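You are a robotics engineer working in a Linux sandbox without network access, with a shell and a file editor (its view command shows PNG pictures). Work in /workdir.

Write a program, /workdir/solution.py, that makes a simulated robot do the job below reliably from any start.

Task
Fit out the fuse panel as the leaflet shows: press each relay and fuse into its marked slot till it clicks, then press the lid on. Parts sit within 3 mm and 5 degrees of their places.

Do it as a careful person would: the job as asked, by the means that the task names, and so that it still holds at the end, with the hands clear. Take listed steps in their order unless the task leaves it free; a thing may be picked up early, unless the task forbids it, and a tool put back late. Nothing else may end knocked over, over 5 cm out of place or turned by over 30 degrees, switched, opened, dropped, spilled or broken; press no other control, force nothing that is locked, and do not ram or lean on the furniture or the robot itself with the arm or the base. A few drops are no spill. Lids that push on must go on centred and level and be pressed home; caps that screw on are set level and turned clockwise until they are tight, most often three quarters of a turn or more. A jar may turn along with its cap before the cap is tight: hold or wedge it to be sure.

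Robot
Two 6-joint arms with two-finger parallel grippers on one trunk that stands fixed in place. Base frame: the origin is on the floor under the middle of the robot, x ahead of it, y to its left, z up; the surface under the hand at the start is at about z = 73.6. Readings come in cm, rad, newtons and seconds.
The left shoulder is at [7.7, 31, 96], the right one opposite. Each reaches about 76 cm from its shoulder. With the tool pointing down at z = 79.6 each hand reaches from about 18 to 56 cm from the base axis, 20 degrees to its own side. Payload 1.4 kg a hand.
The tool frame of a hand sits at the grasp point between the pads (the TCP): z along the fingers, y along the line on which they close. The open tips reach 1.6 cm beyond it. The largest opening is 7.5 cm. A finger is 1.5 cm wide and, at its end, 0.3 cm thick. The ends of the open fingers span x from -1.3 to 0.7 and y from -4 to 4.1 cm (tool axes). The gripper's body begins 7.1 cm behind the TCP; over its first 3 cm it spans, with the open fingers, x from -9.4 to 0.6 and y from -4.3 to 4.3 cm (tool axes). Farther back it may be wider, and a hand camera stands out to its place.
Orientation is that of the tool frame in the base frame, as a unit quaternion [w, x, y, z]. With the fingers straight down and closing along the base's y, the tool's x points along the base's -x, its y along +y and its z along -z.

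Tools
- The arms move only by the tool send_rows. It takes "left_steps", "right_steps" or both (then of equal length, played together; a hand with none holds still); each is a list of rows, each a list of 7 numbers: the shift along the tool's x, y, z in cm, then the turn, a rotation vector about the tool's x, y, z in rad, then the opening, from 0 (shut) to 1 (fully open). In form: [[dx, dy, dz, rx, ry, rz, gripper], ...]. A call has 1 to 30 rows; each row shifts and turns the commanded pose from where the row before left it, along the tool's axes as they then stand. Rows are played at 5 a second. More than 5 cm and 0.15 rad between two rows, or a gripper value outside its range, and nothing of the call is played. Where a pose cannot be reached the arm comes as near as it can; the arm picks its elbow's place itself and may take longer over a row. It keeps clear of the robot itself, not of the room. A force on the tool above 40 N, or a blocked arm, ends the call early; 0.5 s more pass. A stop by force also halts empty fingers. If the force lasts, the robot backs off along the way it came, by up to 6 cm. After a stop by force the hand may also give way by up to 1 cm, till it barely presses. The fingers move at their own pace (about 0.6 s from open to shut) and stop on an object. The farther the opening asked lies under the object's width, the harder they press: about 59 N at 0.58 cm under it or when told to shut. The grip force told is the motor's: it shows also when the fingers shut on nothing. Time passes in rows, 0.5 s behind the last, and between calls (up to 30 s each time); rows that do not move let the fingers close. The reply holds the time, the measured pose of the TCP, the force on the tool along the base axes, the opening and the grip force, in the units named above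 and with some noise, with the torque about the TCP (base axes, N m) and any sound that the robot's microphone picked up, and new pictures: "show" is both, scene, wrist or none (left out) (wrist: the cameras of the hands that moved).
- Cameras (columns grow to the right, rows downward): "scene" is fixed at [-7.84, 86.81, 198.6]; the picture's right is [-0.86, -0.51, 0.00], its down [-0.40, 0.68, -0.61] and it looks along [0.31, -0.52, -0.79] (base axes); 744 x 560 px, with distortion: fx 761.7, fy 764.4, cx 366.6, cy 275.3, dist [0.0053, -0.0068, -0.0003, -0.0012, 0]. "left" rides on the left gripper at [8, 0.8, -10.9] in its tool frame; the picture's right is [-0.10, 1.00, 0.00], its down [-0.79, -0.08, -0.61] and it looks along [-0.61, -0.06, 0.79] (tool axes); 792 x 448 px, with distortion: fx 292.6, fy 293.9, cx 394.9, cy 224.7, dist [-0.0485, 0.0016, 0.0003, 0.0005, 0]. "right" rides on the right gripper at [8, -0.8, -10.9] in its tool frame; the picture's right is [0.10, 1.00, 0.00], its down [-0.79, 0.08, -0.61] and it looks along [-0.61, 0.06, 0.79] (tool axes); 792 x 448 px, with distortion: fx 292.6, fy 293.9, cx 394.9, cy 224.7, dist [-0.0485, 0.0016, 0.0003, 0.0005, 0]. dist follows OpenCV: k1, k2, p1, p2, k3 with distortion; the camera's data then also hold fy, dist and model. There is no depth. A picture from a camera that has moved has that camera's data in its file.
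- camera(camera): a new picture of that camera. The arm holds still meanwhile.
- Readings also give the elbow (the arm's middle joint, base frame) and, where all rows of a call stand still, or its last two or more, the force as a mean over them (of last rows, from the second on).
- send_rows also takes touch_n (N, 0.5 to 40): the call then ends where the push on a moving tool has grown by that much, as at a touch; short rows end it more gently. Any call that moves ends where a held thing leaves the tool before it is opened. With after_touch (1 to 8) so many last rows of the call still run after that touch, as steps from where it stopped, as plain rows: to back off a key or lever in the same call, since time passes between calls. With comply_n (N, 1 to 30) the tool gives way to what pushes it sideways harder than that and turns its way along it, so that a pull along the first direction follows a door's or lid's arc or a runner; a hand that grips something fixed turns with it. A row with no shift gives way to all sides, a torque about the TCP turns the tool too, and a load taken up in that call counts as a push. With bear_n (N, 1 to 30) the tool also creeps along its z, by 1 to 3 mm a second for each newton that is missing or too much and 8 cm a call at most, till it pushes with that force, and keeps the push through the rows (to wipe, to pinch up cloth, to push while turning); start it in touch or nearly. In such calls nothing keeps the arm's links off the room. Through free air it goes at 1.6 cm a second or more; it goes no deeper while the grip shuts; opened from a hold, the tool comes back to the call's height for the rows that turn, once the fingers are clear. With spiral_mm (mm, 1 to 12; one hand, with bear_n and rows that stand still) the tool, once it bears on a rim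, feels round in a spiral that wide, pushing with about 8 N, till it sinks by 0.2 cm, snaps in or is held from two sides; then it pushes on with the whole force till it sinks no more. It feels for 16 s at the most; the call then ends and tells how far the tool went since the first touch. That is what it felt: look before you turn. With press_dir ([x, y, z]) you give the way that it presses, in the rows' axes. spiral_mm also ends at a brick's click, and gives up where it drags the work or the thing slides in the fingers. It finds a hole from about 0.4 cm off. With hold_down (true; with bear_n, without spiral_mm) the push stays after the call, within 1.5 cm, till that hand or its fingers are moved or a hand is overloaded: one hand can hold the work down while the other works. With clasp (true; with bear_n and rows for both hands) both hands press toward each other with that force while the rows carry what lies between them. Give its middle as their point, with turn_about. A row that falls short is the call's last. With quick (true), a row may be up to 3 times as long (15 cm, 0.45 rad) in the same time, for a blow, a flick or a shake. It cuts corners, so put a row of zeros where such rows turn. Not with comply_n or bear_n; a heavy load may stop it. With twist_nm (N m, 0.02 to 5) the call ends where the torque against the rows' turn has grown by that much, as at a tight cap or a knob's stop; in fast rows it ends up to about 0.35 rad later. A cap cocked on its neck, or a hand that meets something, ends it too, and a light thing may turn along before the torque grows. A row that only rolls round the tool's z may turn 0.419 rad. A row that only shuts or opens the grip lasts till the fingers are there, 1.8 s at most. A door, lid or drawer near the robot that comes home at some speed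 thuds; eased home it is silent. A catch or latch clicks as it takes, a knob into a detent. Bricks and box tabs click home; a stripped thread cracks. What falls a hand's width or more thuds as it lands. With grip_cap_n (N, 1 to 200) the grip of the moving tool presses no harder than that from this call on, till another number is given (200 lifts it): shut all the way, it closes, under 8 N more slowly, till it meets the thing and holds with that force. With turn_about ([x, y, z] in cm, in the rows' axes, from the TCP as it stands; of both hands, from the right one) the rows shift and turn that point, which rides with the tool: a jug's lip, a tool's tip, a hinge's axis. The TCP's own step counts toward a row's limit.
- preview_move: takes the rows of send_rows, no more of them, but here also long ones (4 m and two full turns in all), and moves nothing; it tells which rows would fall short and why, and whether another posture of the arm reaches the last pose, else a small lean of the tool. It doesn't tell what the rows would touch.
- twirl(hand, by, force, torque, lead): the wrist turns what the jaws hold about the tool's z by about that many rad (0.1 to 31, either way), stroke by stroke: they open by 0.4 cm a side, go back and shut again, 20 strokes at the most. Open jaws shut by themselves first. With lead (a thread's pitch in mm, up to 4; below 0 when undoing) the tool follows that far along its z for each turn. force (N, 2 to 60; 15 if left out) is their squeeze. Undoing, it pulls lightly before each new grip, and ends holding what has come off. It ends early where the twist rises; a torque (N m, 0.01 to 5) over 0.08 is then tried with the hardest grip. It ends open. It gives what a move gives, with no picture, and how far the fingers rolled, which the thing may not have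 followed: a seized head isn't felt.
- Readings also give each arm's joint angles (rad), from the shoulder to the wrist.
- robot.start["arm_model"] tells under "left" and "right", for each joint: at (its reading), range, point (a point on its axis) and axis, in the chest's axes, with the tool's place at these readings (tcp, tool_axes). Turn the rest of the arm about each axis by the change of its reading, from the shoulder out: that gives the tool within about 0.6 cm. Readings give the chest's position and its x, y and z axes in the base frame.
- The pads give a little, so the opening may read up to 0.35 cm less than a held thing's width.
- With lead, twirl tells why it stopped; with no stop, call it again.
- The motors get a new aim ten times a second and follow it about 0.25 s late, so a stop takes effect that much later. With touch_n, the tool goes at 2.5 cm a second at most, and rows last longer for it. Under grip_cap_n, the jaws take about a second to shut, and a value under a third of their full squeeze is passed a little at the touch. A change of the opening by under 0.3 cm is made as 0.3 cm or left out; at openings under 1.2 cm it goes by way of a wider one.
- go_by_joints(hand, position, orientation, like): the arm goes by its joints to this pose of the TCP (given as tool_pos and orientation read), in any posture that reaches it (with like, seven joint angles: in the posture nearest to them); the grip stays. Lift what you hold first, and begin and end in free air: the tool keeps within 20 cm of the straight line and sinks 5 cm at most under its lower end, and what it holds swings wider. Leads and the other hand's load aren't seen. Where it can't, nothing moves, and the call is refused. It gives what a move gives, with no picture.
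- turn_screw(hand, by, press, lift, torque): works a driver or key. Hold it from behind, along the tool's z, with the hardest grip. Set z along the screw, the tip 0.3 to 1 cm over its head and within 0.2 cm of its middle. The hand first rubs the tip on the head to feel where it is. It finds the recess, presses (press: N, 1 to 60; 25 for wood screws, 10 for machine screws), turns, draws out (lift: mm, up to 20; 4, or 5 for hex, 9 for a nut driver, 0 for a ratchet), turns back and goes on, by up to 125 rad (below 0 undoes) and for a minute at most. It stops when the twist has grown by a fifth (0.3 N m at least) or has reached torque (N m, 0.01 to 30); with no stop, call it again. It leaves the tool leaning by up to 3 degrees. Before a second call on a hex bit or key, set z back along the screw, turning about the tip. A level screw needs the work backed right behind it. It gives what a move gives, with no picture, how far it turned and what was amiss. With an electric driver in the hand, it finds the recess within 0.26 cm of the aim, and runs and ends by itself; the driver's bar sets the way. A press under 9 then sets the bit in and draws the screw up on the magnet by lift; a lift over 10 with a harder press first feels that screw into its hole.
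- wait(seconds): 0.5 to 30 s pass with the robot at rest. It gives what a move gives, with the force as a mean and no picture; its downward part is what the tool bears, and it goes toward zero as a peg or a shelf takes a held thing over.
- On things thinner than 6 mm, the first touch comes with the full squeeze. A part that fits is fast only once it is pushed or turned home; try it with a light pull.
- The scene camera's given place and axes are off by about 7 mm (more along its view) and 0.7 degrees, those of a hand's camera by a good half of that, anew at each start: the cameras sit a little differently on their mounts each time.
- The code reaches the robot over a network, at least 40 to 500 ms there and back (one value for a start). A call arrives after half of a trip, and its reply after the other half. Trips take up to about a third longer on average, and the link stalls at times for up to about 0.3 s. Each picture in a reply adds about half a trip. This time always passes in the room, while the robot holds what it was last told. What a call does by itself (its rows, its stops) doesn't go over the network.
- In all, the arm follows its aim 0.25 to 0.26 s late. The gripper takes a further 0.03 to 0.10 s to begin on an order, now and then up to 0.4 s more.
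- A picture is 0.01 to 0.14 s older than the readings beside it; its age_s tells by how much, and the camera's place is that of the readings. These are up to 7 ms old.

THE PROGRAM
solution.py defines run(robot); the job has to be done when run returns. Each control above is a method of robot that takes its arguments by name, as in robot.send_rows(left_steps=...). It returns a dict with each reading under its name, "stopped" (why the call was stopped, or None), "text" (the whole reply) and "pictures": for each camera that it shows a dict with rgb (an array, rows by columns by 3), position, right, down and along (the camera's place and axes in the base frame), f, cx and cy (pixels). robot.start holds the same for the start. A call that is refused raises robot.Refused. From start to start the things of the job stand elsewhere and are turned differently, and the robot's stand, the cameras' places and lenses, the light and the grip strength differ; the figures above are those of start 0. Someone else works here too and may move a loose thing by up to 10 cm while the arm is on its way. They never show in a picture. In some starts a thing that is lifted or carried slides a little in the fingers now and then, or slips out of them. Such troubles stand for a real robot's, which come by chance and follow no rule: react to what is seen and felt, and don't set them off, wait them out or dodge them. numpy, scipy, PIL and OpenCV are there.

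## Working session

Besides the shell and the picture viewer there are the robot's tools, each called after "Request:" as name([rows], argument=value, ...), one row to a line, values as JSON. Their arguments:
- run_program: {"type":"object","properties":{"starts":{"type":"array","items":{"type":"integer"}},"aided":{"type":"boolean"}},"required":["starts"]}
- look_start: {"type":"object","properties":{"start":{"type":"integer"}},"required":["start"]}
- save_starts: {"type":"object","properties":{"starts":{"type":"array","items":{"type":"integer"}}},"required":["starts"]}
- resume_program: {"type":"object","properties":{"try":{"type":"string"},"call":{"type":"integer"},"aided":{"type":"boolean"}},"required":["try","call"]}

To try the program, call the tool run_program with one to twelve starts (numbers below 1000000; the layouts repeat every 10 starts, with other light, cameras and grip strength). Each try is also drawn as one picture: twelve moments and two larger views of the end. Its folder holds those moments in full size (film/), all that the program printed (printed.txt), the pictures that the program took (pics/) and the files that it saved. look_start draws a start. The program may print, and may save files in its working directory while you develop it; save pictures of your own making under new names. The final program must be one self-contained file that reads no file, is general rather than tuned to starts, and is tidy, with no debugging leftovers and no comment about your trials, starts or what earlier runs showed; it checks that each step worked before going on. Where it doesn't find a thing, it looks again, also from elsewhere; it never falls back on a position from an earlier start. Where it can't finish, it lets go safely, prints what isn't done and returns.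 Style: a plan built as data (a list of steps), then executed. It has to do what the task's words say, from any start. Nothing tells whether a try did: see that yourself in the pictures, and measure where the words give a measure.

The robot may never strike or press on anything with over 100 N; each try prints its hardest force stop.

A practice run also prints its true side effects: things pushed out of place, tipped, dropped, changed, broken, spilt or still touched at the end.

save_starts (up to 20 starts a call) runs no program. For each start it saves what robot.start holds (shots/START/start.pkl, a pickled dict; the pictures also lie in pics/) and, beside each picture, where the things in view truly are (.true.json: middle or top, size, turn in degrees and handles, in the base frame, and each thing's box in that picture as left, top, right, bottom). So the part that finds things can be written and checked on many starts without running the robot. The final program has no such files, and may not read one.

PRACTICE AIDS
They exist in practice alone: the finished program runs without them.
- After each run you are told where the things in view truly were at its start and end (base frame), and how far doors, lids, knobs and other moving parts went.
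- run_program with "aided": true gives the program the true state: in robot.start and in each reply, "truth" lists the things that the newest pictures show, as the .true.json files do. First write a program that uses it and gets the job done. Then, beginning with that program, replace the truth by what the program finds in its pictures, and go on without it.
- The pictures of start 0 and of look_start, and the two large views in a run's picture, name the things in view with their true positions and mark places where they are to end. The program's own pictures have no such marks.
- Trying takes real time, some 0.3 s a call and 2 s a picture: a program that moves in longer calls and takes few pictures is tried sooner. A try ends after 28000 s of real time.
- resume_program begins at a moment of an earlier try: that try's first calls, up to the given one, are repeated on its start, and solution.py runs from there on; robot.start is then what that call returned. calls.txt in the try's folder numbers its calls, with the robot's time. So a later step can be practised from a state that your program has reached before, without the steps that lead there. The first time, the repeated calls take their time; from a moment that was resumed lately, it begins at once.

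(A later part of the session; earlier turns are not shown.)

```bash
cd /workdir && cat src/80_moving.py src/82_looking.py src/84_finding.py
```

```text
# ---------------------------------------------------------------- moving about

BENCH_UNDER_CHEST = 22.0


class Mover:
    """Takes the hands from place to place, clear of everything known."""

    def __init__(self, robot):
        self.robot = robot
        chest = frame(np.transpose(robot.start["chest axes"]), robot.start["chest position"])
        self.arms = [Arm(robot, name, chest) for name in ("left", "right")]
        self.random = np.random.default_rng(0)
        hands = [apply(arm.pose, CORNERS * 12) for arm in self.arms]
        self.bench = Bench(chest[2, 3] - BENCH_UNDER_CHEST, chest, hands)
        self.parking = {arm: self.drawn_in(arm, arm.joints[0]) for arm in self.arms}

    def drawn_in(self, arm, swing):
        place = arm.kin.base * [1, 1, 0] + 19 * heading(swing) + (self.bench.level + 28) * UP
        return arm.kin.within(arm.kin.solve(frame(tool_axes(swing, 0.0), place)), 0.12)

    def choose_parking(self):
        """An idle arm waits as far out to its side as there is room."""
        obstacles = self.bench.without()
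        for arm, swing in product(self.arms, np.arange(-0.3, 1.2, 0.15)):
            posture = self.drawn_in(arm, swing * np.sign(arm.kin.base[1]))
            centres, radii = arm.balls(posture, FULL_OPENING)
            if (obstacles.distance(centres) - radii).min() > 2:
                self.parking[arm] = posture

    def partner(self, arm):
        return self.arms[arm is self.arms[0]]

    def partner_balls(self, arm, parked=True):
        other = self.partner(arm)
        posture = self.parking[other] if parked else other.posture
        centres, radii = other.balls(posture, other.opening)
        hand = apply(other.kin.forward(posture), [[0, 0, -2], [-4.4, 0, -8], [7, 0, -11.5]])
        return np.vstack([hand, centres[radii > 3.5]]), np.append([6, 7.5, 4], radii[radii > 3.5]) + 2

    def park(self, arm):
        if np.abs(arm.posture - self.parking[arm]).max() > 0.1:
            self.travel(arm, self.parking[arm], alone=False)

    def route(self, arm, goal, obstacles):
        """Postures that lead to the goal: up, across by way of a free posture, and down."""
        kin, start = arm.kin, arm.posture
        other = self.partner_balls(arm, parked=False)
        ends = kin.forward(np.array([start, goal]))
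        lifted = kin.solve(raised(ends[:, None], np.array([0, 3, 6, 10, 15, 22])))
        first, last = np.repeat(lifted[0], 6, axis=0), np.tile(lifted[1], (6, 1))
        best = (np.inf, np.inf, None)
        for spread in (0, 0.15, 0.15, 0.3, 0.3, 0.3, 0.3, 0.5, 0.5, 0.5, 0.5, 0.5, 0.7, 0.7, 0.7, 0.7):
            middle = (first + last) / 2 + spread * self.random.normal(size=first.shape)
            inner = [kin.within(posture, 0.12) for posture in (first, middle, last)]
            corners = np.array(np.broadcast_arrays(start, *inner, goal))
            way = np.vstack([np.linspace(a, b, n) for a, b, n in zip(corners, corners[1:], (6, 16, 16, 6))])
            tool = kin.forward(way)
            centres, radii = arm.balls(way, arm.width)
            room = np.minimum(obstacles.clearance(arm, way, max(arm.width, arm.opening), other),
                              (centres[..., 2] - radii).min(axis=-1) - self.bench.level)
            cost = np.abs(np.diff(corners, axis=0) * [1.5, 1.5, 1, 1, 1, 0.7]).max(axis=-1).sum(axis=0)
            if arm.load:
                load = apply(tool @ arm.hold, arm.load.shape.points)
                gaps = [obstacles.distance(load), obstacles.trunk_distance(load), load[..., 2] - self.bench.level]
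                room = np.minimum(room, np.min(gaps, axis=(0, -1)))
                cost += 8 * (not arm.load.small) * (1 - (tool @ arm.hold)[..., 2, 2].min(axis=0))
                cost += 3 * (look_up(self.bench.inland, tool[..., :3, 3]) < 6).mean(axis=0)
            moved = [length(centres - centres[end]).min(axis=-1) for end in (0, -1)]
            wanted = np.minimum(np.minimum(room[0] + 0.25 * moved[0], room[-1] + 0.25 * moved[1]) - 0.2, 2.5)
            lack = np.maximum(wanted - room, 0).max(axis=0)
            cost += 4 * lack + 20 * np.maximum(np.minimum(wanted, 0.8) - room, 0).max(axis=0)
            choice = cost.argmin()
            if cost[choice] < best[0]:
                best = cost[choice], lack[choice], corners[1:, choice]
            if best[1] < 0.3:
                break
        if best[1] > 2:
            raise Setback(f"the {arm.name} arm has no free way")
        return best[2]

    def travel(self, arm, goal, beside=None, alone=True, **options):
        if alone:
            self.park(self.partner(arm))
        postures = self.route(arm, goal, self.bench.without(arm.load, beside))
        arm.follow(arm.reading_at(postures), **options)
# ---------------------------------------------------------------- looking

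SIGHTING_NOISE = np.array([0.04, 0.04, 0.06, 0.0016, 0.0016, 0.0016])
PANEL_MARKS = grid(np.linspace(-5.5, 5.5, 5), np.linspace(-10, 10, 7), [0])


class Observer(Mover):
    """Finds the things on the bench, and learns the arms' errors from pictures of the panel."""

    def __init__(self, robot):
        super().__init__(robot)
        self.views = [arm.look() for arm in self.arms]
        self.open_view = dict(zip(self.arms, self.views))
        self.marks = PanelPrint(LEAFLET)
        self.panel = None

    def look_from(self, arm, posture, alone=True):
        arm.opening = FULL_OPENING
        self.travel(arm, posture, alone=alone, still=1, show="wrist")
        return arm.look()

    def find_panel(self):
        for lean, yaws in ((0.7, (-0.7, 0.0, 0.7)), (0.35, (1.1, 0.35, -0.35, -1.1)), (0.9, (-0.9, -0.2, 0.2, 0.9))):
            for arm, yaw in product(self.arms, yaws):
                pose = frame(tool_axes(yaw, lean))
                wrist = arm.kin.base + 24 * heading(arm.kin.rest[0]) + 24 * UP
                posture = arm.kin.solve(shifted(pose, wrist - apply(pose, arm.kin.wrist)))
                if arm.kin.margin(posture) > 0.05 and abs(yaw - posture[0]) < 1.3:
                    self.views.append(self.look_from(arm, posture, alone=False))
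            if self.spot_panel():
                return self.take_in([], 70)
        raise Setback("the panel is not in sight")

    def spot_panel(self):
        for offset in (0, 3, -3, 6, -6):
            guesses = [(score, pose, view) for view in self.views
                       for score, pose in self.marks.find(view, self.bench.level + PANEL_HEIGHT + offset)]
            for _, pose, view in sorted(guesses, key=lambda guess: -guess[0])[:4]:
                if self.sight(view, pose, 12):
                    self.panel = Thing("panel", PANEL, pose)
                    self.bench.things.append(self.panel)
                    self.calibrate()
                    return True
        return False

    def sight(self, view, pose, reach):
        """Measures the panel's pose in the view's camera, if enough of it shows within reach pixels of the guess."""
        local, view.sighting = inverse(view.pose) @ pose, None
        if sample(view.clear, view.pixels(apply(local, PANEL_MARKS))).mean() > 0.6:
            local = self.marks.search(view, local, reach) if reach else local
            local, share, information = self.marks.align(view, local, view.clear)
            if share > 0.7 and (not reach or sample(view.clear, view.pixels(apply(local, PANEL_MARKS))).mean() > 0.84):
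                spread = np.linalg.inv(information + 1e-3 * np.eye(6)) + np.diag(SIGHTING_NOISE ** 2)
                view.sighting = local, np.linalg.inv(np.linalg.cholesky(spread))
        return view.sighting is not None

    def take_in(self, views, reach):
        """Adds views to the calibration and the chart. Sightings that disagree with the rest are made again."""
        self.views += views
        for view in self.views:
            if not view.sighting:
                self.sight(view, self.panel.pose, reach)
        self.calibrate()
        for view in self.views:
            if not view.sighting or length((view.pose @ view.sighting[0])[:3, 3] - self.panel.place) > 0.5:
                self.sight(view, self.panel.pose, 0)
        self.calibrate()
        self.bench.chart(self.views)

    def calibrate(self):
        """Finds the arms' errors and the panel's pose that agree best with all sightings."""
        groups = []
        for arm in self.arms:
            seen = [(view.joints, view.trail, *view.sighting) for view in self.views if view.arm is arm and view.sighting]
            groups.append([np.array(column) for column in zip(*seen)])

        def misfit(values):
            terms = [values[4:]]
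            for arm, group, errors in zip(self.arms, groups, USUAL_ERRORS + values[4:].reshape(2, -1) * ERROR_SPREAD):
                if group:
                    joints, trail, local, weight = group
                    off = difference(level_pose(values[3], values[:3]), arm.camera(joints, trail, errors) @ local)
                    off = (weight @ off[..., None])[..., 0]
                    terms.append((off / (1 + (off ** 2).sum(axis=1, keepdims=True) / 25) ** 0.4).ravel())
            return np.concatenate(terms)

        first = np.concatenate([self.panel.place, rotvec(self.panel.pose)[2:],
                                *((arm.errors - USUAL_ERRORS) / ERROR_SPREAD for arm in self.arms)])
        values = least_squares(misfit, first, x_scale="jac", max_nfev=40).x
        self.panel.pose = level_pose(values[3], values[:3])
        self.bench.level = values[2] - PANEL_HEIGHT
        for arm, errors in zip(self.arms, USUAL_ERRORS + values[4:].reshape(2, -1) * ERROR_SPREAD):
            arm.adopt(errors)
        for view in self.views:
            view.correct()

    def vantages(self, arm, heights, count=5000):
        """Postures of all sorts that keep the hand well clear, at the given heights over the bench."""
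        draw = self.random.uniform
        swing = draw(-2.1, 2.1, count)
        place = arm.kin.base * [1, 1, 0] + draw(10, 62, (count, 1)) * heading(swing)
        pose = frame(tool_axes(swing + draw(-1.9, 1.9, count), draw(-0.8, 1.0, count)), place)
        pose = raised(pose @ frame(rot(np.outer(draw(-0.25, 0.25, count), [1, 0, 0]))), self.bench.level + draw(*heights, count))
        postures = arm.kin.solve(pose)
        postures = postures[arm.kin.margin(postures) > 0.16]
        return postures[self.bench.without().clearance(arm, postures, FULL_OPENING, self.partner_balls(arm)) > 3.5]

    def visibility(self, arm, postures, points):
        """How many pixels a level square cm at each point would get, and how steeply it would be seen."""
        view, cameras = self.open_view[arm], arm.kin.forward(postures) @ arm.mount
        local = apply(inverse(cameras), points)
        shown = sample(cv2.erode(view.clear, np.ones((15, 15)), borderValue=0), view.pixels(local)) * (local[..., 2] > 8)
        rays = cameras[:, None, :3, 3] - points
        plate = apply(self.bench.chest, PLATE_CENTRE) + PLATE_HALF * UP
        crossing = points + rays * (plate[2] - points[:, 2:]) / rays[..., 2:]
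        shown = shown * np.any(np.abs(crossing - plate)[..., :2] > PLATE_HALF[:2], axis=-1)
        steep = rays[..., 2] / length(rays)
        return shown * steep * (view.lens[0, 0] / length(rays)) ** 2, steep

    def visit(self, stops):
        """Takes a picture at each (arm, posture), always going on to the nearest."""
        stops, views = list(stops), []
        while stops:
            last = views[-1].arm if views else None
            ways = [np.abs(posture - arm.posture).max() + 9 * (arm is not last) for arm, posture in stops]
            arm, posture = stops.pop(int(np.argmin(ways)))
            try:
                views.append(self.look_from(arm, posture))
            except Setback:
                continue
        return views

    def scan(self, points, count, heights=(20, 36)):
        """Pictures that together show the points from above and from different sides."""
        stops, worth, eyes = [], [], []
        for arm in self.arms:
            postures = self.vantages(arm, heights)[:500]
            if len(postures):
                density, steep = self.visibility(arm, postures, points)
                stops += [(arm, posture) for posture in postures]
                worth.append(np.sqrt(np.minimum(density / 120, 1)) * steep)
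                eyes.append(apply(arm.kin.forward(postures), arm.mount[:3, 3]))
        if not stops:
            raise Setback("there is no room to look around")
        worth, eyes, need, chosen = np.vstack(worth), np.vstack(eyes), np.ones(len(points)), []
        for _ in range(count):
            best = np.argmax(worth ** 2 @ need)
            chosen.append(stops[best])
            need *= 1 - 0.85 * worth[best] ** 2
            worth *= np.minimum(length(eyes - eyes[best]) / 14, 1)[:, None]
        return self.visit(chosen)

    def bench_points(self):
        points = apply(self.panel.pose, grid(np.arange(-32, 25, 4), np.arange(-60, 61, 4), [-PANEL_HEIGHT]))
        return points[look_up(self.bench.top, points)]

    def survey(self):
        self.take_in(self.scan(self.bench_points(), 9), 40)
        self.choose_parking()

    def fill_gaps(self):
        """Looks at the part of the bench that has been seen worst."""
        points = self.bench_points()
        seen = look_up(sum(self.bench.sharpness(view) for view in self.views), points)
        self.take_in(self.scan(points[seen <= np.median(seen)], 6, (14, 36)), 40)

    def learn_errors(self):
        """Looks at the panel from those postures that tell the most about each arm."""
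        stops = []
        for arm in self.arms:
            postures = self.vantages(arm, (9, 26), 20000)
            density = self.visibility(arm, postures, apply(self.panel.pose, PANEL_MARKS))[0]
            worth = np.minimum(density.mean(axis=1) / 130, 1) * ((density > 0).mean(axis=1) > 0.8)
            order = np.argsort(-worth)[:300]
            postures, worth = postures[order], worth[order]
            seen = [inverse(arm.camera(postures, 0, arm.errors + errors)) @ self.panel.pose
                    for errors in np.vstack([0 * ERROR_SPREAD, 0.01 * np.diag(ERROR_SPREAD)])]
            slopes = np.stack([difference(seen[0], other) * 100 / SIGHTING_NOISE for other in seen[1:]], axis=-1)
            gains = np.swapaxes(slopes, 1, 2) @ slopes * worth[:, None, None] ** 3
            known = np.eye(len(ERROR_SPREAD))
            for _ in range(9):
                best = np.linalg.slogdet(known + gains)[1].argmax()
                known = known + gains[best]
                gains[best] = 0
                stops.append((arm, postures[best]))
        self.take_in(self.visit(stops), 40)
# ---------------------------------------------------------------- finding things

SURE_MATCH = 1.6


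@dataclass
class Match:
    """How well the colour fits, how well everything does, and how clear it is which way the blades point."""

    colour: float
    overall: float
    clarity: float
    pose: np.ndarray


class Finder(Observer):
    """Keeps track of where the loose things are."""

    def hidden(self, thing, view, pose=None):
        """The share of the thing's grip that other things hide in the view."""
        middle, half = thing.shape.grip
        corners = apply(thing.pose if pose is None else pose, middle + 0.8 * CORNERS * half)
        rays = np.linspace(corners, view.pose[:3, 3], 60)
        heights = look_up(self.bench.heights([other for other in self.bench.things if other is not thing]), rays)
        return np.any(rays[..., 2] < self.bench.level + heights, axis=0).mean()

    def best_views(self, views, thing, pose):
        def worth(view):
            ray = (view.pose - pose)[:3, 3]
            shown = sample(view.clear, view.project(pose[:3, 3] + CORNERS * [2, 2, 1])).mean()
            return shown and (shown * (1 - 0.9 * self.hidden(thing, view, pose))) ** 3 * ray[2] ** 2 / length(ray) ** 4

        return [view for view in sorted(views, key=worth, reverse=True)[:5] if worth(view) > 0]

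    def spot(self, thing, views, area, rest):
        """The best match for the thing, resting in that way, within an area of the bench."""
        shape = thing.shape
        half = np.abs(rest[:3, :3]) @ shape.half
        score, centre, yaw = best_rectangle(self.bench.overlay(views, thing.kind, rest[2, 3] + half[2]) * area, half[:2])
        ground = level_pose(yaw, [*centre, self.bench.level])
        views = self.best_views(views, thing, ground @ rest)
        turns = level_pose(np.arange(0, 4, 1 if shape is RELAY else 2) * np.pi / 2) @ rest
        evidence = 0.1 * (length(rotvec(inverse(thing.pose) @ ground @ turns)) < np.pi / 4)
        steps, shares = [np.zeros(6)], [0.05]
        for view in views:
            pose, share = snap(view, shape.body, ground @ rest, level_spread(rest))
            steps.append(difference(ground, pose @ inverse(rest)) * [1, 1, 0, 0, 0, 1])
            shares.append(share)
            evidence += [share * blade_evidence(view, shape, pose @ inverse(rest) @ turn) for turn in turns]
        pose = nudge(ground, np.average(steps, axis=0, weights=np.square(shares))) @ turns[evidence.argmax()]
        agreement = sum(snap(view, shape.body, pose, level_spread(pose, 0, 0), 0.2)[1] for view in views) / max(len(views), 1)
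        second, first = np.sort(evidence)[-2:] / (sum(shares) + 0.5)
        return Match(score, score + agreement + first, first - second, pose)

    def identify(self, thing, views, area, rests, levels=(0,)):
        """The best convincing match for the thing in the area, on the tops at those levels where nothing else lies."""
        others = self.bench.heights([other for other in self.bench.things if other not in (thing, self.panel)])
        others = np.maximum(others, PANEL_HEIGHT * (self.bench.heights([self.panel]) > PANEL_HEIGHT / 2))
        small, matches = thing.small, []
        area = area & (self.bench.inland > 0) & (small * self.bench.fixed == 0)
        for level, rest in product(levels, rests):
            vacant = area & (np.abs(others - level) < 0.1)
            for _ in range(3 if small else 1):
                match = self.spot(thing, views, vacant, raised(rest, level))
                if match.colour > 0.4 and match.overall > 1.2 * small + 0.3 * (level > 0):
                    match.overall += 0.15 * (rest[2, :3] @ thing.pose[2, :3] > 0.9) - 0.3 * (level > 0)
                    matches.append(match)
                if match.colour < 0.4 or match.overall > SURE_MATCH:
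                    break
                vacant &= fill_hull(blank_map(), cells(apply(match.pose, thing.shape.corners[0])), 1) == 0
        return max(matches, key=lambda match: match.overall, default=None)

    def take_stock(self):
        self.bench.things = [self.panel]
        large = [("stand", shape) for shape in STANDS] + [("lid", LID)]
        for stock in large, [(kind, shape_of(kind)) for row in LEAFLET[::-1] for kind in row]:
            missing = [Thing(kind, shape, self.panel.pose) for kind, shape in stock]
            for again in (False, True, True):
                if again and missing:
                    self.fill_gaps()
                for thing in list(missing):
                    match = self.identify(thing, self.views, self.bench.top, thing.shape.rests[:1])
                    if match:
                        thing.pose = match.pose
                        thing.lost = thing.small and (match.clarity < 0.1 or match.overall < SURE_MATCH)
                        self.bench.things.append(thing)
                        missing.remove(thing)
            self.bench.chart(self.views)
        pale = [thing for thing in self.bench.things if thing.kind in ("FAN", "MAIN")]
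        for thing, kind in zip(sorted(pale, key=self.whiteness), sorted(thing.kind for thing in pale)):
            thing.kind = kind
        self.views = []

    def whiteness(self, thing):
        top = thing.place + grid([-0.6, 0, 0.6], [-0.6, 0, 0.6], [1.4])
        colours = [np.median(sample(view.rgb, view.project(top)), axis=0) / view.brightness
                   for view in self.best_views(self.views, thing, thing.pose)]
        return np.median([green * ((red + 0.1) / (blue + 0.1)) ** 4 for red, green, blue in colours])

    def refine(self, thing, view, reach):
        """Corrects the thing's pose from a close picture; tells whether the picture agrees with it."""
        if self.hidden(thing, view) > 0.3:
            return True
        spread = level_spread(thing.pose, 0.5, 0.03) if thing.shape is LID else level_spread(thing.pose)
        pose, share = snap(view, thing.shape.grip, thing.pose, spread, reach)
        agrees = share > (0.2 if thing.shape is LID else 0.33)
        if thing.shape is FUSE and share < 0.6:
            crosswise = frame(rot(np.pi / 2 * UP) @ pose[:3, :3], pose[:3, 3])
            agrees &= snap(view, thing.shape.grip, crosswise, spread, reach)[1] < share + 0.1
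        if agrees:
            turn = rot(rotvec(pose @ inverse(thing.pose)) * UP)
            thing.pose = frame(turn @ thing.pose[:3, :3], [*pose[:2, 3], thing.place[2]])
        return agrees

    def confirm(self, thing, view):
        if not self.refine(thing, view, 0.8) and not (thing.vouched or thing.seated):
            thing.lost = True
            raise Setback(f"the {thing.kind} is not where it was")
        thing.vouched = False

    def search(self, thing):
        """Looks for a thing round its last place, then all over the bench. A thing that is not found is forgotten."""
        around = thing.place * [1, 1, 0] + grid(np.arange(-12, 13, 3), np.arange(-12, 13, 3), [self.bench.level])
        near = fill_hull(blank_map(), cells(around + length(thing.shape.half) * np.sign(around - thing.place)), 1) > 0
        tops = [0] if thing.shape is LID else [0, 2 * STANDS[0].half[2], PANEL_HEIGHT, 2 * LID.half[2]]
        rounds, views = [(self.bench_points(), 9, self.bench.top, tops)], []
        if thing in self.bench.things:
            rounds.insert(0, (around, 3, near, [0]))
        for points, count, area, levels in rounds:
            views += self.scan(points, count, (12, 30))
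            match = self.identify(thing, views, area, thing.shape.rests, levels)
            if match:
                break
        self.bench.things = [other for other in self.bench.things if other is not thing]
        if match:
            thing.vouched = length(match.pose[:3, 3] - thing.place) < 0.7
            thing.pose, thing.lost = match.pose, False
            self.bench.things.append(thing)
```

```bash
cd /workdir && cat src/86_planning.py src/90_handling.py
```

```text
# ---------------------------------------------------------------- planning

FINGER_ROOM = 1.4
SLOT_ROOM = 0.9
LID_STROKE = 3.0  # So short that the fingertips stay on the lid even if it does not follow them.
TIP_CORNERS = np.array([[0.7, 0, 1.6], [-0.8, 0, 1.6]])
HALF_TURNS = level_pose(np.array([0, np.pi]))


def grasps(shape):
    """The tool poses, in the thing's frame, by which it may be held. Those that reach farthest hold it short of its middle."""
    pitches = np.radians([12, 24, 34, 42, 48, 53, 57, 61, 64, 68, 78, 90, 102, 115, 124, 130, 137])
    pitches = [*-pitches[:3], 0, *pitches[:10]] if shape is LID else [*-pitches, 0, *pitches]
    yaw, pitch = grid(np.arange(0, 4, 2 if shape is FUSE else 1) * np.pi / 2, pitches).T
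    axes = tool_axes(yaw, pitch)
    if shape is FUSE:
        tips = heading(yaw) * (np.sign(pitch) * (0.4 - 0.75 * np.abs(np.cos(pitch))))[:, None]
        return frame(axes, tips - axes @ TIP_CORNERS.mean(axis=0))
    short = np.interp(np.abs(pitch), np.radians([53, 64, 78]), [0, 0.6, 0])[:, None] * shape.grip[1] * [1, 1, 0]
    return frame(axes, shape.grip[0] - axes[..., 2] * (short + [1, 1, 1.4 if shape is LID else 1]))


def grip_width(shape, grasp=frame()):
    return 2 * shape.grip[1] @ np.abs(grasp[:3, 1])


def finger_room(thing):
    return SLOT_ROOM if thing.seated else FINGER_ROOM


@dataclass
class Move:
    """The arm takes the thing by that tool pose in its frame, and brings it to the goal pose."""

    cost: float
    action: str = ""
    thing: Thing = None
    arm: Arm = None
    grasp: np.ndarray = None
    goal: np.ndarray = None


class Planner(Finder):
    """Chooses how to take a thing, and where to put it down on its way."""

    def __init__(self, robot):
        super().__init__(robot)
        self.failed = {arm: [] for arm in self.arms}

    def effort(self, tools, obstacles, opening, hover):
        """How awkward the tool poses are for each arm (last axis); infinite where they cannot be taken."""
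        costs = np.full((len(tools), 2), np.inf)
        for side, arm in enumerate(self.arms):
            postures = arm.kin.solve(self.bench.over(tools[:, None], np.array([0, hover])))
            margins, other = arm.kin.margin(postures).min(axis=1), self.partner_balls(arm)
            reached = np.flatnonzero(margins > 0.016)
            for first in range(0, len(reached), 500):
                some = reached[first:first + 500]
                centres, radii = arm.balls(postures[some, 0], opening)
                above = (centres[..., 2] - radii - 0.5 * (radii > 1.5)).min(axis=1) > self.bench.level - 0.1
                room = obstacles.clearance(arm, postures[some], opening, other).min(axis=1)
                cost = 0.08 / margins[some] + 0.3 / np.maximum(room + 0.25, 0.01) + 6 * np.maximum(tools[some, 2, 2] + 0.6, 0)
                cost += sum(2 * np.exp(-length(postures[some, 0] - bad) ** 2 / 0.05) for bad in self.failed[arm])
                costs[some, side] = np.where(above & (room > -0.1), cost, np.inf)
        return costs

    def grasp_effort(self, shape, poses, obstacles, room=FINGER_ROOM):
        """The effort for each pose of the thing, each grasp and each arm."""
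        holds = grasps(shape)
        up = poses[:, None, 2:3, :3] @ holds[:, :3, :3]
        pose, grasp = np.nonzero((np.abs(up[..., 0, 1]) < 0.1) & (up[..., 0, 2] < -0.4) & (up[..., 0, 0] < 0.7))
        costs = np.full((len(poses), len(holds), 2), np.inf, np.float32)
        costs[pose, grasp] = self.effort(poses[pose] @ holds[grasp], obstacles, grip_width(shape) + room, shape.hover)
        return costs

    def stops(self, shape, obstacles, count=22):
        """Poses in which a thing can be put down with room to spare, spread over the reach of the arms."""
        radius = length(shape.points).max()
        spots = grid(np.arange(-10, 70, 2), np.arange(-90, 90, 2), [self.bench.level])
        reach = np.min([length((spots - arm.kin.base)[:, :2]) for arm in self.arms], axis=0)
        free = np.minimum(obstacles.flat[..., 0], self.bench.inland - 4 * (shape is not LID))
        room = look_up(free, spots) - min(radius, 8)
        spots, room = (values[(room > 2) & (reach < 51 + radius)] for values in (spots, room))
        chosen, apart = [], np.full(len(spots), 99.0)
        for _ in range(min(count, len(spots))):
            chosen.append(np.argmax(apart * np.minimum(room, 6)))
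            apart = np.minimum(apart, length(spots - spots[chosen[-1]]))
        spot, turn, rest = grid(range(len(chosen)), range(16), range(len(shape.rests))).astype(int).T
        poses = level_pose((turn + spot / count) * np.pi / 8, spots[chosen][spot]) @ shape.rests[rest]
        return poses[look_up(free, apply(poses, shape.points)).min(axis=-1) > 1.5]

    def may_be_tilted(self, thing, obstacles):
        points = apply(thing.pose, thing.shape.points)
        return look_up(obstacles.flat, points)[:, 0].min() < 0.3 or points[:, 2].min() > self.bench.level + 0.5

    def blocker(self, shape, seat):
        """A loose part that has to go, to make room for the hand at the seat."""
        parts = [None, *(thing for thing in self.bench.things if thing.small and not thing.seated)]
        for count, part in enumerate(parts, 1):
            if np.isfinite(self.grasp_effort(shape, seat[None], self.bench.without(*parts[:count]), 0.3).min()):
                return part
        return None

    def outlook(self, thing, seat, obstacles, regrasps=True):
        """The goals for the held thing, the two seats first, and the effort to go by each goal, grasp and arm."""
        shape, seats = thing.shape, seat @ HALF_TURNS
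        fitting = 2 * self.grasp_effort(shape, seats, obstacles, 0.3)
        if not regrasps:
            return seats, fitting
        stops, to_go = self.stops(shape, obstacles), fitting.min(axis=0)
        handling = self.grasp_effort(shape, stops, obstacles)
        detour = 1.5 + 0.004 * (length(stops[:, :3, 3] - thing.place) + length((stops - seat)[:, :3, 3]))
        for _ in range(4):
            by_stop = handling + ((handling + to_go).min(axis=(1, 2)) + detour)[:, None, None]
            to_go = np.minimum(to_go, by_stop.min(axis=0, initial=np.inf))
        return np.concatenate([seats, stops]), np.concatenate([fitting, by_stop])

    def plan_carry(self, thing, seat, direct=True):
        """The first move on the easiest way to the seat, over any number of regrasps."""
        obstacles = self.bench.without(thing)
        taking = self.grasp_effort(thing.shape, thing.pose[None], obstacles, finger_room(thing))[0]
        if np.isinf(taking.min()):
            return Move(np.inf)
        tilted = self.may_be_tilted(thing, obstacles) and not thing.seated
        for regrasps in (False, True):
            goals, efforts = self.outlook(thing, seat, obstacles, regrasps)
            totals = taking + efforts + 3 * (tilted & (goals[:, 2, :3] @ thing.pose[2, :3] < 0.9))[:, None, None]
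            totals[:2] += 9 * tilted if direct else np.inf
            if totals.min() < 2.5:
                break
        goal, grasp, side = np.unravel_index(totals.argmin(), totals.shape)
        return Move(totals.min(), "fit" if goal < 2 else "carry", thing, self.arms[side], grasps(thing.shape)[grasp], goals[goal])

    def plan_put_down(self, arm):
        """Where the held thing is best put: back in its place, or else near it."""
        thing, obstacles = arm.load, self.bench.without(arm.load)
        stops = np.concatenate([thing.pose[None], self.stops(thing.shape, obstacles)])
        costs = self.effort(stops @ inverse(arm.hold), obstacles, arm.width + FINGER_ROOM, 3)[:, self.arms.index(arm)]
        costs[0] += 9 * self.may_be_tilted(thing, obstacles)
        costs += 0.02 * length(difference(thing.pose, stops) * [1, 1, 1, 10, 10, 10])
        return Move(costs.min(), "put_down", thing, arm, inverse(arm.hold), stops[costs.argmin()])

    def plan_push(self, thing):
        """How a thing that stands in its seat is best taken, from as nearly above as can be, to be pushed home."""
        holds = grasps(thing.shape)
        costs = self.grasp_effort(thing.shape, thing.pose[None], self.bench.without(thing), finger_room(thing))[0]
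        costs = costs + 3 * (1 + holds[:, 2, 2:3])
        grasp, side = np.unravel_index(costs.argmin(), costs.shape)
        return Move(costs.min(), "push", thing, self.arms[side], holds[grasp], thing.pose)

    def way_home(self, thing, obstacles):
        """A chart of how far the thing has to be dragged, round the others, to be within easy reach."""
        points = MAP_ORIGIN + 2 * CELL * np.stack(np.meshgrid(*(np.arange(size // 2) for size in MAP_SIZE)), axis=-1)
        reach = np.min([length(points - arm.kin.base[:2]) for arm in self.arms], axis=0)
        room, inland = obstacles.flat[::2, ::2, 0], self.bench.inland[::2, ::2]
        toll = (0.5 + 1.5 * (room < 2) + 6 * (room < 1.2) + 9 * (inland == 0) + np.clip(reach - 66, 0, 9) / 6).astype(np.float32)
        way = np.where((reach < 50) & (room > 4) & (inland > 12), 0, 999).astype(np.float32)
        for step in range(120):
            kernel = cv2.getStructuringElement(cv2.MORPH_CROSS if step % 2 else cv2.MORPH_RECT, (3, 3))
            way = np.minimum(way, cv2.erode(way, kernel) + toll * (1 if step % 2 else 1.4))
        return cv2.resize(way, MAP_SIZE)

    def touches(self, thing, arm):
        """Tool poses in which the fingertips rest on the thing's top, and that place."""
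        inset = np.maximum(thing.shape.half - 2.5, 0)
        top = apply(thing.pose, np.clip(apply(inverse(thing.pose), arm.kin.base), -inset, inset))
        top[2] = apply(thing.pose, thing.shape.corners[0])[:, 2].max()
        yaws = np.arange(0, 2 * np.pi, 0.13)
        yaw, lean, roll = np.vstack([grid(yaws, np.arange(-0.55, 0.7, 0.1), [0]),
                                     grid(yaws, np.arange(0.5, 1.15, 0.1), [-1.2, 1.2])]).T
        axes = tool_axes(yaw, lean) @ rot(np.outer(roll, UP))
        tips = np.swapaxes(axes @ TIP_CORNERS.T, 1, 2)
        lowest = np.average(tips, axis=1, weights=np.broadcast_to(np.exp(-10 * tips[..., 2:]), tips.shape))
        outward = unit((top - arm.kin.base) * [1, 1, 0])
        return frame(axes, top - lowest + 0.3 * np.abs(axes[:, 2, 1:2]) * UP + 0.15 * outward), top

    def slides(self, thing, top, obstacles, to_go):
        """The free ways to slide the thing about a point of its top, as steps, and how much is left to do after each."""
        turns = [0] if thing.shape is LID else [0, -0.45, 0.45, -0.9, 0.9]
        distance, direction, turn = grid([1, 2.5, 4.5, 7, 10, 14], np.arange(24) * np.pi / 12, turns).T
        shares = np.linspace(0, 1, 13)[:, None]
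        slides = level_pose(shares * turn, top + (shares * distance)[..., None] * heading(direction)) @ frame(origin=-top)
        room = look_up(np.minimum(obstacles.flat[..., 0], self.bench.inland), apply(slides @ thing.pose, thing.shape.points))
        crowding = np.maximum(0.5 - room, 0).sum(axis=-1)
        free = crowding.max(axis=0) <= crowding[0] + 0.5
        slides, ends, way = slides[:, free], slides[-1, free] @ thing.pose, self.way_home(thing, obstacles)
        gain = look_up(way, thing.place) - look_up(way, ends[:, :3, 3])
        after = (2 * self.grasp_effort(thing.shape, ends, obstacles) + 0.3 * to_go).min(axis=(1, 2))
        after = np.minimum(after, np.where(gain > 1, 9, np.inf))
        return slides, after - 0.1 * np.minimum(gain, 30) + (0.03 * distance + np.abs(turn))[free]

    def plan_drag(self, thing, seat):
        """The fingertips bear on the thing behind its middle, so that it does not tip, and slide it nearer."""
        obstacles, best = self.bench.without(thing), Move(np.inf)
        to_go = self.outlook(thing, seat, obstacles)[1].min(axis=0)
        for side, arm in enumerate(self.arms):
            tools, top = self.touches(thing, arm)
            tools = tools[np.isfinite(self.effort(raised(tools, 0.4), self.bench.without(), 0.9, 3)[:, side])]
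            if not len(tools) or np.isinf(to_go.min()):
                continue
            slides, after = self.slides(thing, top, obstacles, to_go - to_go.min())
            pulls = unit(apply(slides[-1], top) - top)
            behind = 0.5 * pulls * np.minimum(1 / np.abs(pulls @ thing.pose[:3, :3] / thing.shape.half).max(axis=1, keepdims=True), 1.6)
            behind *= 1.35 if thing.shape is RELAY else 1
            starting = self.effort(tools, obstacles, 0.9, 3)[:, side] + np.abs(tools[:, 2, 1]) + self.random.uniform(0, 1, len(tools))
            for tool in tools[np.argsort(starting)[:25]]:
                usable = np.flatnonzero(np.isfinite(after) & ((slides[-1, :, 0, 1] == 0) | (abs(tool[2, 1]) < 0.1)))
                usable = usable[np.argsort(after[usable])[:60]]
                ways = slides[::6, usable] @ shifted(tool, -behind[usable])
                efforts = self.effort(ways.reshape(-1, 4, 4), obstacles, 0.9, 3)[:, side].reshape(3, -1)
                costs = 5 + to_go.min() + abs(tool[2, 1]) + after[usable] + 2 * efforts.mean(axis=0)
                if costs.min(initial=np.inf) < best.cost:
                    goals = slides[:, usable[costs.argmin()]] @ thing.pose
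                    goals = goals[thing.small | (length(goals[:, :3, 3] - thing.place) < LID_STROKE)]
                    best = Move(costs.min(), "drag", thing, arm, inverse(thing.pose) @ ways[0, costs.argmin()], goals[-1])
        return best
# ---------------------------------------------------------------- handling

DRAG_SLIP = 0.055


class Handler(Planner):
    """Picks things up, puts them down and drags them."""

    def hover(self, arm, pose, height):
        """Goes to that height over the tool pose, and gives the view from there."""
        goal = self.bench.over(pose, height)
        self.travel(arm, arm.kin.solve(goal), still=1, show="wrist")
        view = arm.look()
        arm.anchor()
        if length(difference(goal, arm.pose)[:3]) > 2.5:
            raise Setback(f"something holds the {arm.name} arm back")
        return view

    def approach(self, move, opening, height):
        move.arm.opening = opening
        self.confirm(move.thing, self.hover(move.arm, move.thing.pose @ move.grasp, height))

    def settle(self, arm, pose, tolerance, tries=3):
        """Corrects the tool's place till it is within the tolerance along each of its axes."""
        for _ in range(tries):
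            if np.all(np.abs(difference(pose, arm.pose)[:3]) < tolerance):
                break
            arm.slide(pose, 0.3)

    def rise(self, arm, height=5.0):
        poses = self.bench.over(arm.pose, np.linspace(height, 1, 5))
        goal = poses[np.argmax(arm.kin.margin(arm.kin.solve(poses)) > 0.01)]
        arm.slide(goal)
        if length(difference(goal, arm.pose)[:3]) > 1.5:
            arm.anchor()

    def grip(self, move):
        """Shuts the fingers on the thing and notes how it sits between them. Close looks help only from above."""
        arm, thing, shape = move.arm, move.thing, move.thing.shape
        from_above = (thing.pose @ move.grasp)[2, 0] > -0.5
        self.approach(move, grip_width(shape) + finger_room(thing), shape.hover)
        arm.slide(raised(thing.pose @ move.grasp, 1.4), still=1, show="wrist" if from_above else "none")
        if from_above:
            self.refine(thing, arm.look(), 0.45)
        self.settle(arm, thing.pose @ move.grasp, [0.17, 0.25, 0.2])
        off, thing.lost = difference(thing.pose @ move.grasp, arm.pose), True
        if length(off[:3]) > 0.6:
            raise Setback(f"something keeps the fingers from the {thing.kind}")
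        arm.set_opening(0, show="wrist")
        if not -0.4 < arm.width - grip_width(shape, move.grasp) < 0.08:
            thing.seated = False
            raise Setback(f"the fingers missed the {thing.kind}")
        view, hold = arm.look(), inverse(nudge(move.grasp, off * [1, 0, 1, 0, 1, 0]))
        if from_above and self.hidden(thing, view) == 0 and shape is not LID:
            pose, _ = snap(view, shape.grip, view.tool @ hold, level_spread(thing.pose, 0.15, 0.01), 0.3, held=True)
            hold = inverse(view.tool) @ pose
        arm.load, arm.hold, arm.imprint, thing.lost = thing, hold, Imprint(view, shape, hold), False
        return view

    def pull_out(self, arm):
        """Pulls harder and harder, till the held thing pops out of its slot."""
        tool, arm.clicked = arm.pose, True
        arm.load.seated = arm.load.clicked = False
        for force in range(5, 30, 4):
            if arm.clicked:
                arm.ramp((arm.pushing(raised(tool, 0.3), force * UP, arm.hold[:3, 3]), 3))

    def pick(self, move):
        view = self.grip(move)
        if move.thing.seated:
            self.pull_out(move.arm)
        self.rise(move.arm, move.thing.shape.hover)
        if self.hidden(move.thing, view):
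            move.arm.imprint = Imprint(move.arm.look(), move.thing.shape, move.arm.hold)

    def bring(self, arm, pose, height):
        """Carries the held thing to over that pose. Gives the view from there, and whether the thing has slid."""
        view = self.hover(arm, pose @ inverse(arm.hold), height)
        if abs(arm.width - arm.imprint.width) > 0.4:
            raise Setback(f"the {arm.load.kind} has slipped")
        slide = arm.imprint.slide(view)
        if slide is not None:
            arm.hold = slide @ arm.hold
            arm.imprint = Imprint(view, arm.load.shape, arm.hold)
        return view, slide is not None

    def let_go(self, arm, room=FINGER_ROOM):
        arm.load = None
        arm.set_opening(arm.width + room)
        self.rise(arm)

    def put_down(self, move):
        arm, thing, pose = move.arm, move.thing, move.goal
        self.bring(arm, pose, thing.shape.hover - 2)
        tool = pose @ inverse(arm.hold)
        arm.slide(raised(tool, 0.4))
        arm.ramp((arm.pushing(tool, -1.5 * UP, arm.hold[:3, 3]), 4))
        thing.pose = shifted(pose, ((arm.pose @ arm.hold)[:3, 3] - pose[:3, 3]) * [1, 1, 0])
        self.let_go(arm)

    def carry(self, move):
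        self.pick(move)
        self.put_down(move)

    def drag(self, move):
        """Goes slowly, as joints that trail their commands would lift the tips."""
        arm, thing = move.arm, move.thing
        self.approach(move, 1.2 if abs((thing.pose @ move.grasp)[2, 1]) < 0.1 else 0.0, 3)
        step, shares = difference(thing.pose, move.goal), np.linspace(0, 1, 41)
        turns = np.abs(np.diff(arm.kin.solve(nudge(thing.pose, np.outer(shares, step)) @ move.grasp), axis=0)).max(axis=1)
        rows = np.append(0, np.cumsum(np.maximum(turns / 0.018, length(step[:3]) / 20)))
        shares = np.interp([0, 0, 0.3, *np.arange(1, rows[-1] + 1)], rows, shares)
        tools, bearing = nudge(thing.pose, np.outer(shares, step)) @ move.grasp, 8 if thing.shape is LID else 4
        self.settle(arm, raised(tools[0], 0.4), 0.2)
        arm.ramp((arm.pushing(tools[0], -0.7 * bearing * UP), 4))
        arm.stroke(tools, bearing * (0.3 * unit(move.goal[:3, 3] - thing.place) - UP))
        arm.ramp((arm.pushing(arm.pose_under(-bearing * UP), -2 * UP), 2))
        thing.pose = shifted(move.goal, (arm.pose - tools[-1] - DRAG_SLIP * (move.goal - thing.pose))[:3, 3] * [1, 1, 0])
        self.rise(arm, 3.5)
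        thing.lost = thing.shape is LID
        if not thing.lost:
            arm.set_opening(FULL_OPENING - 2, show="wrist")
            self.confirm(thing, arm.look())
```

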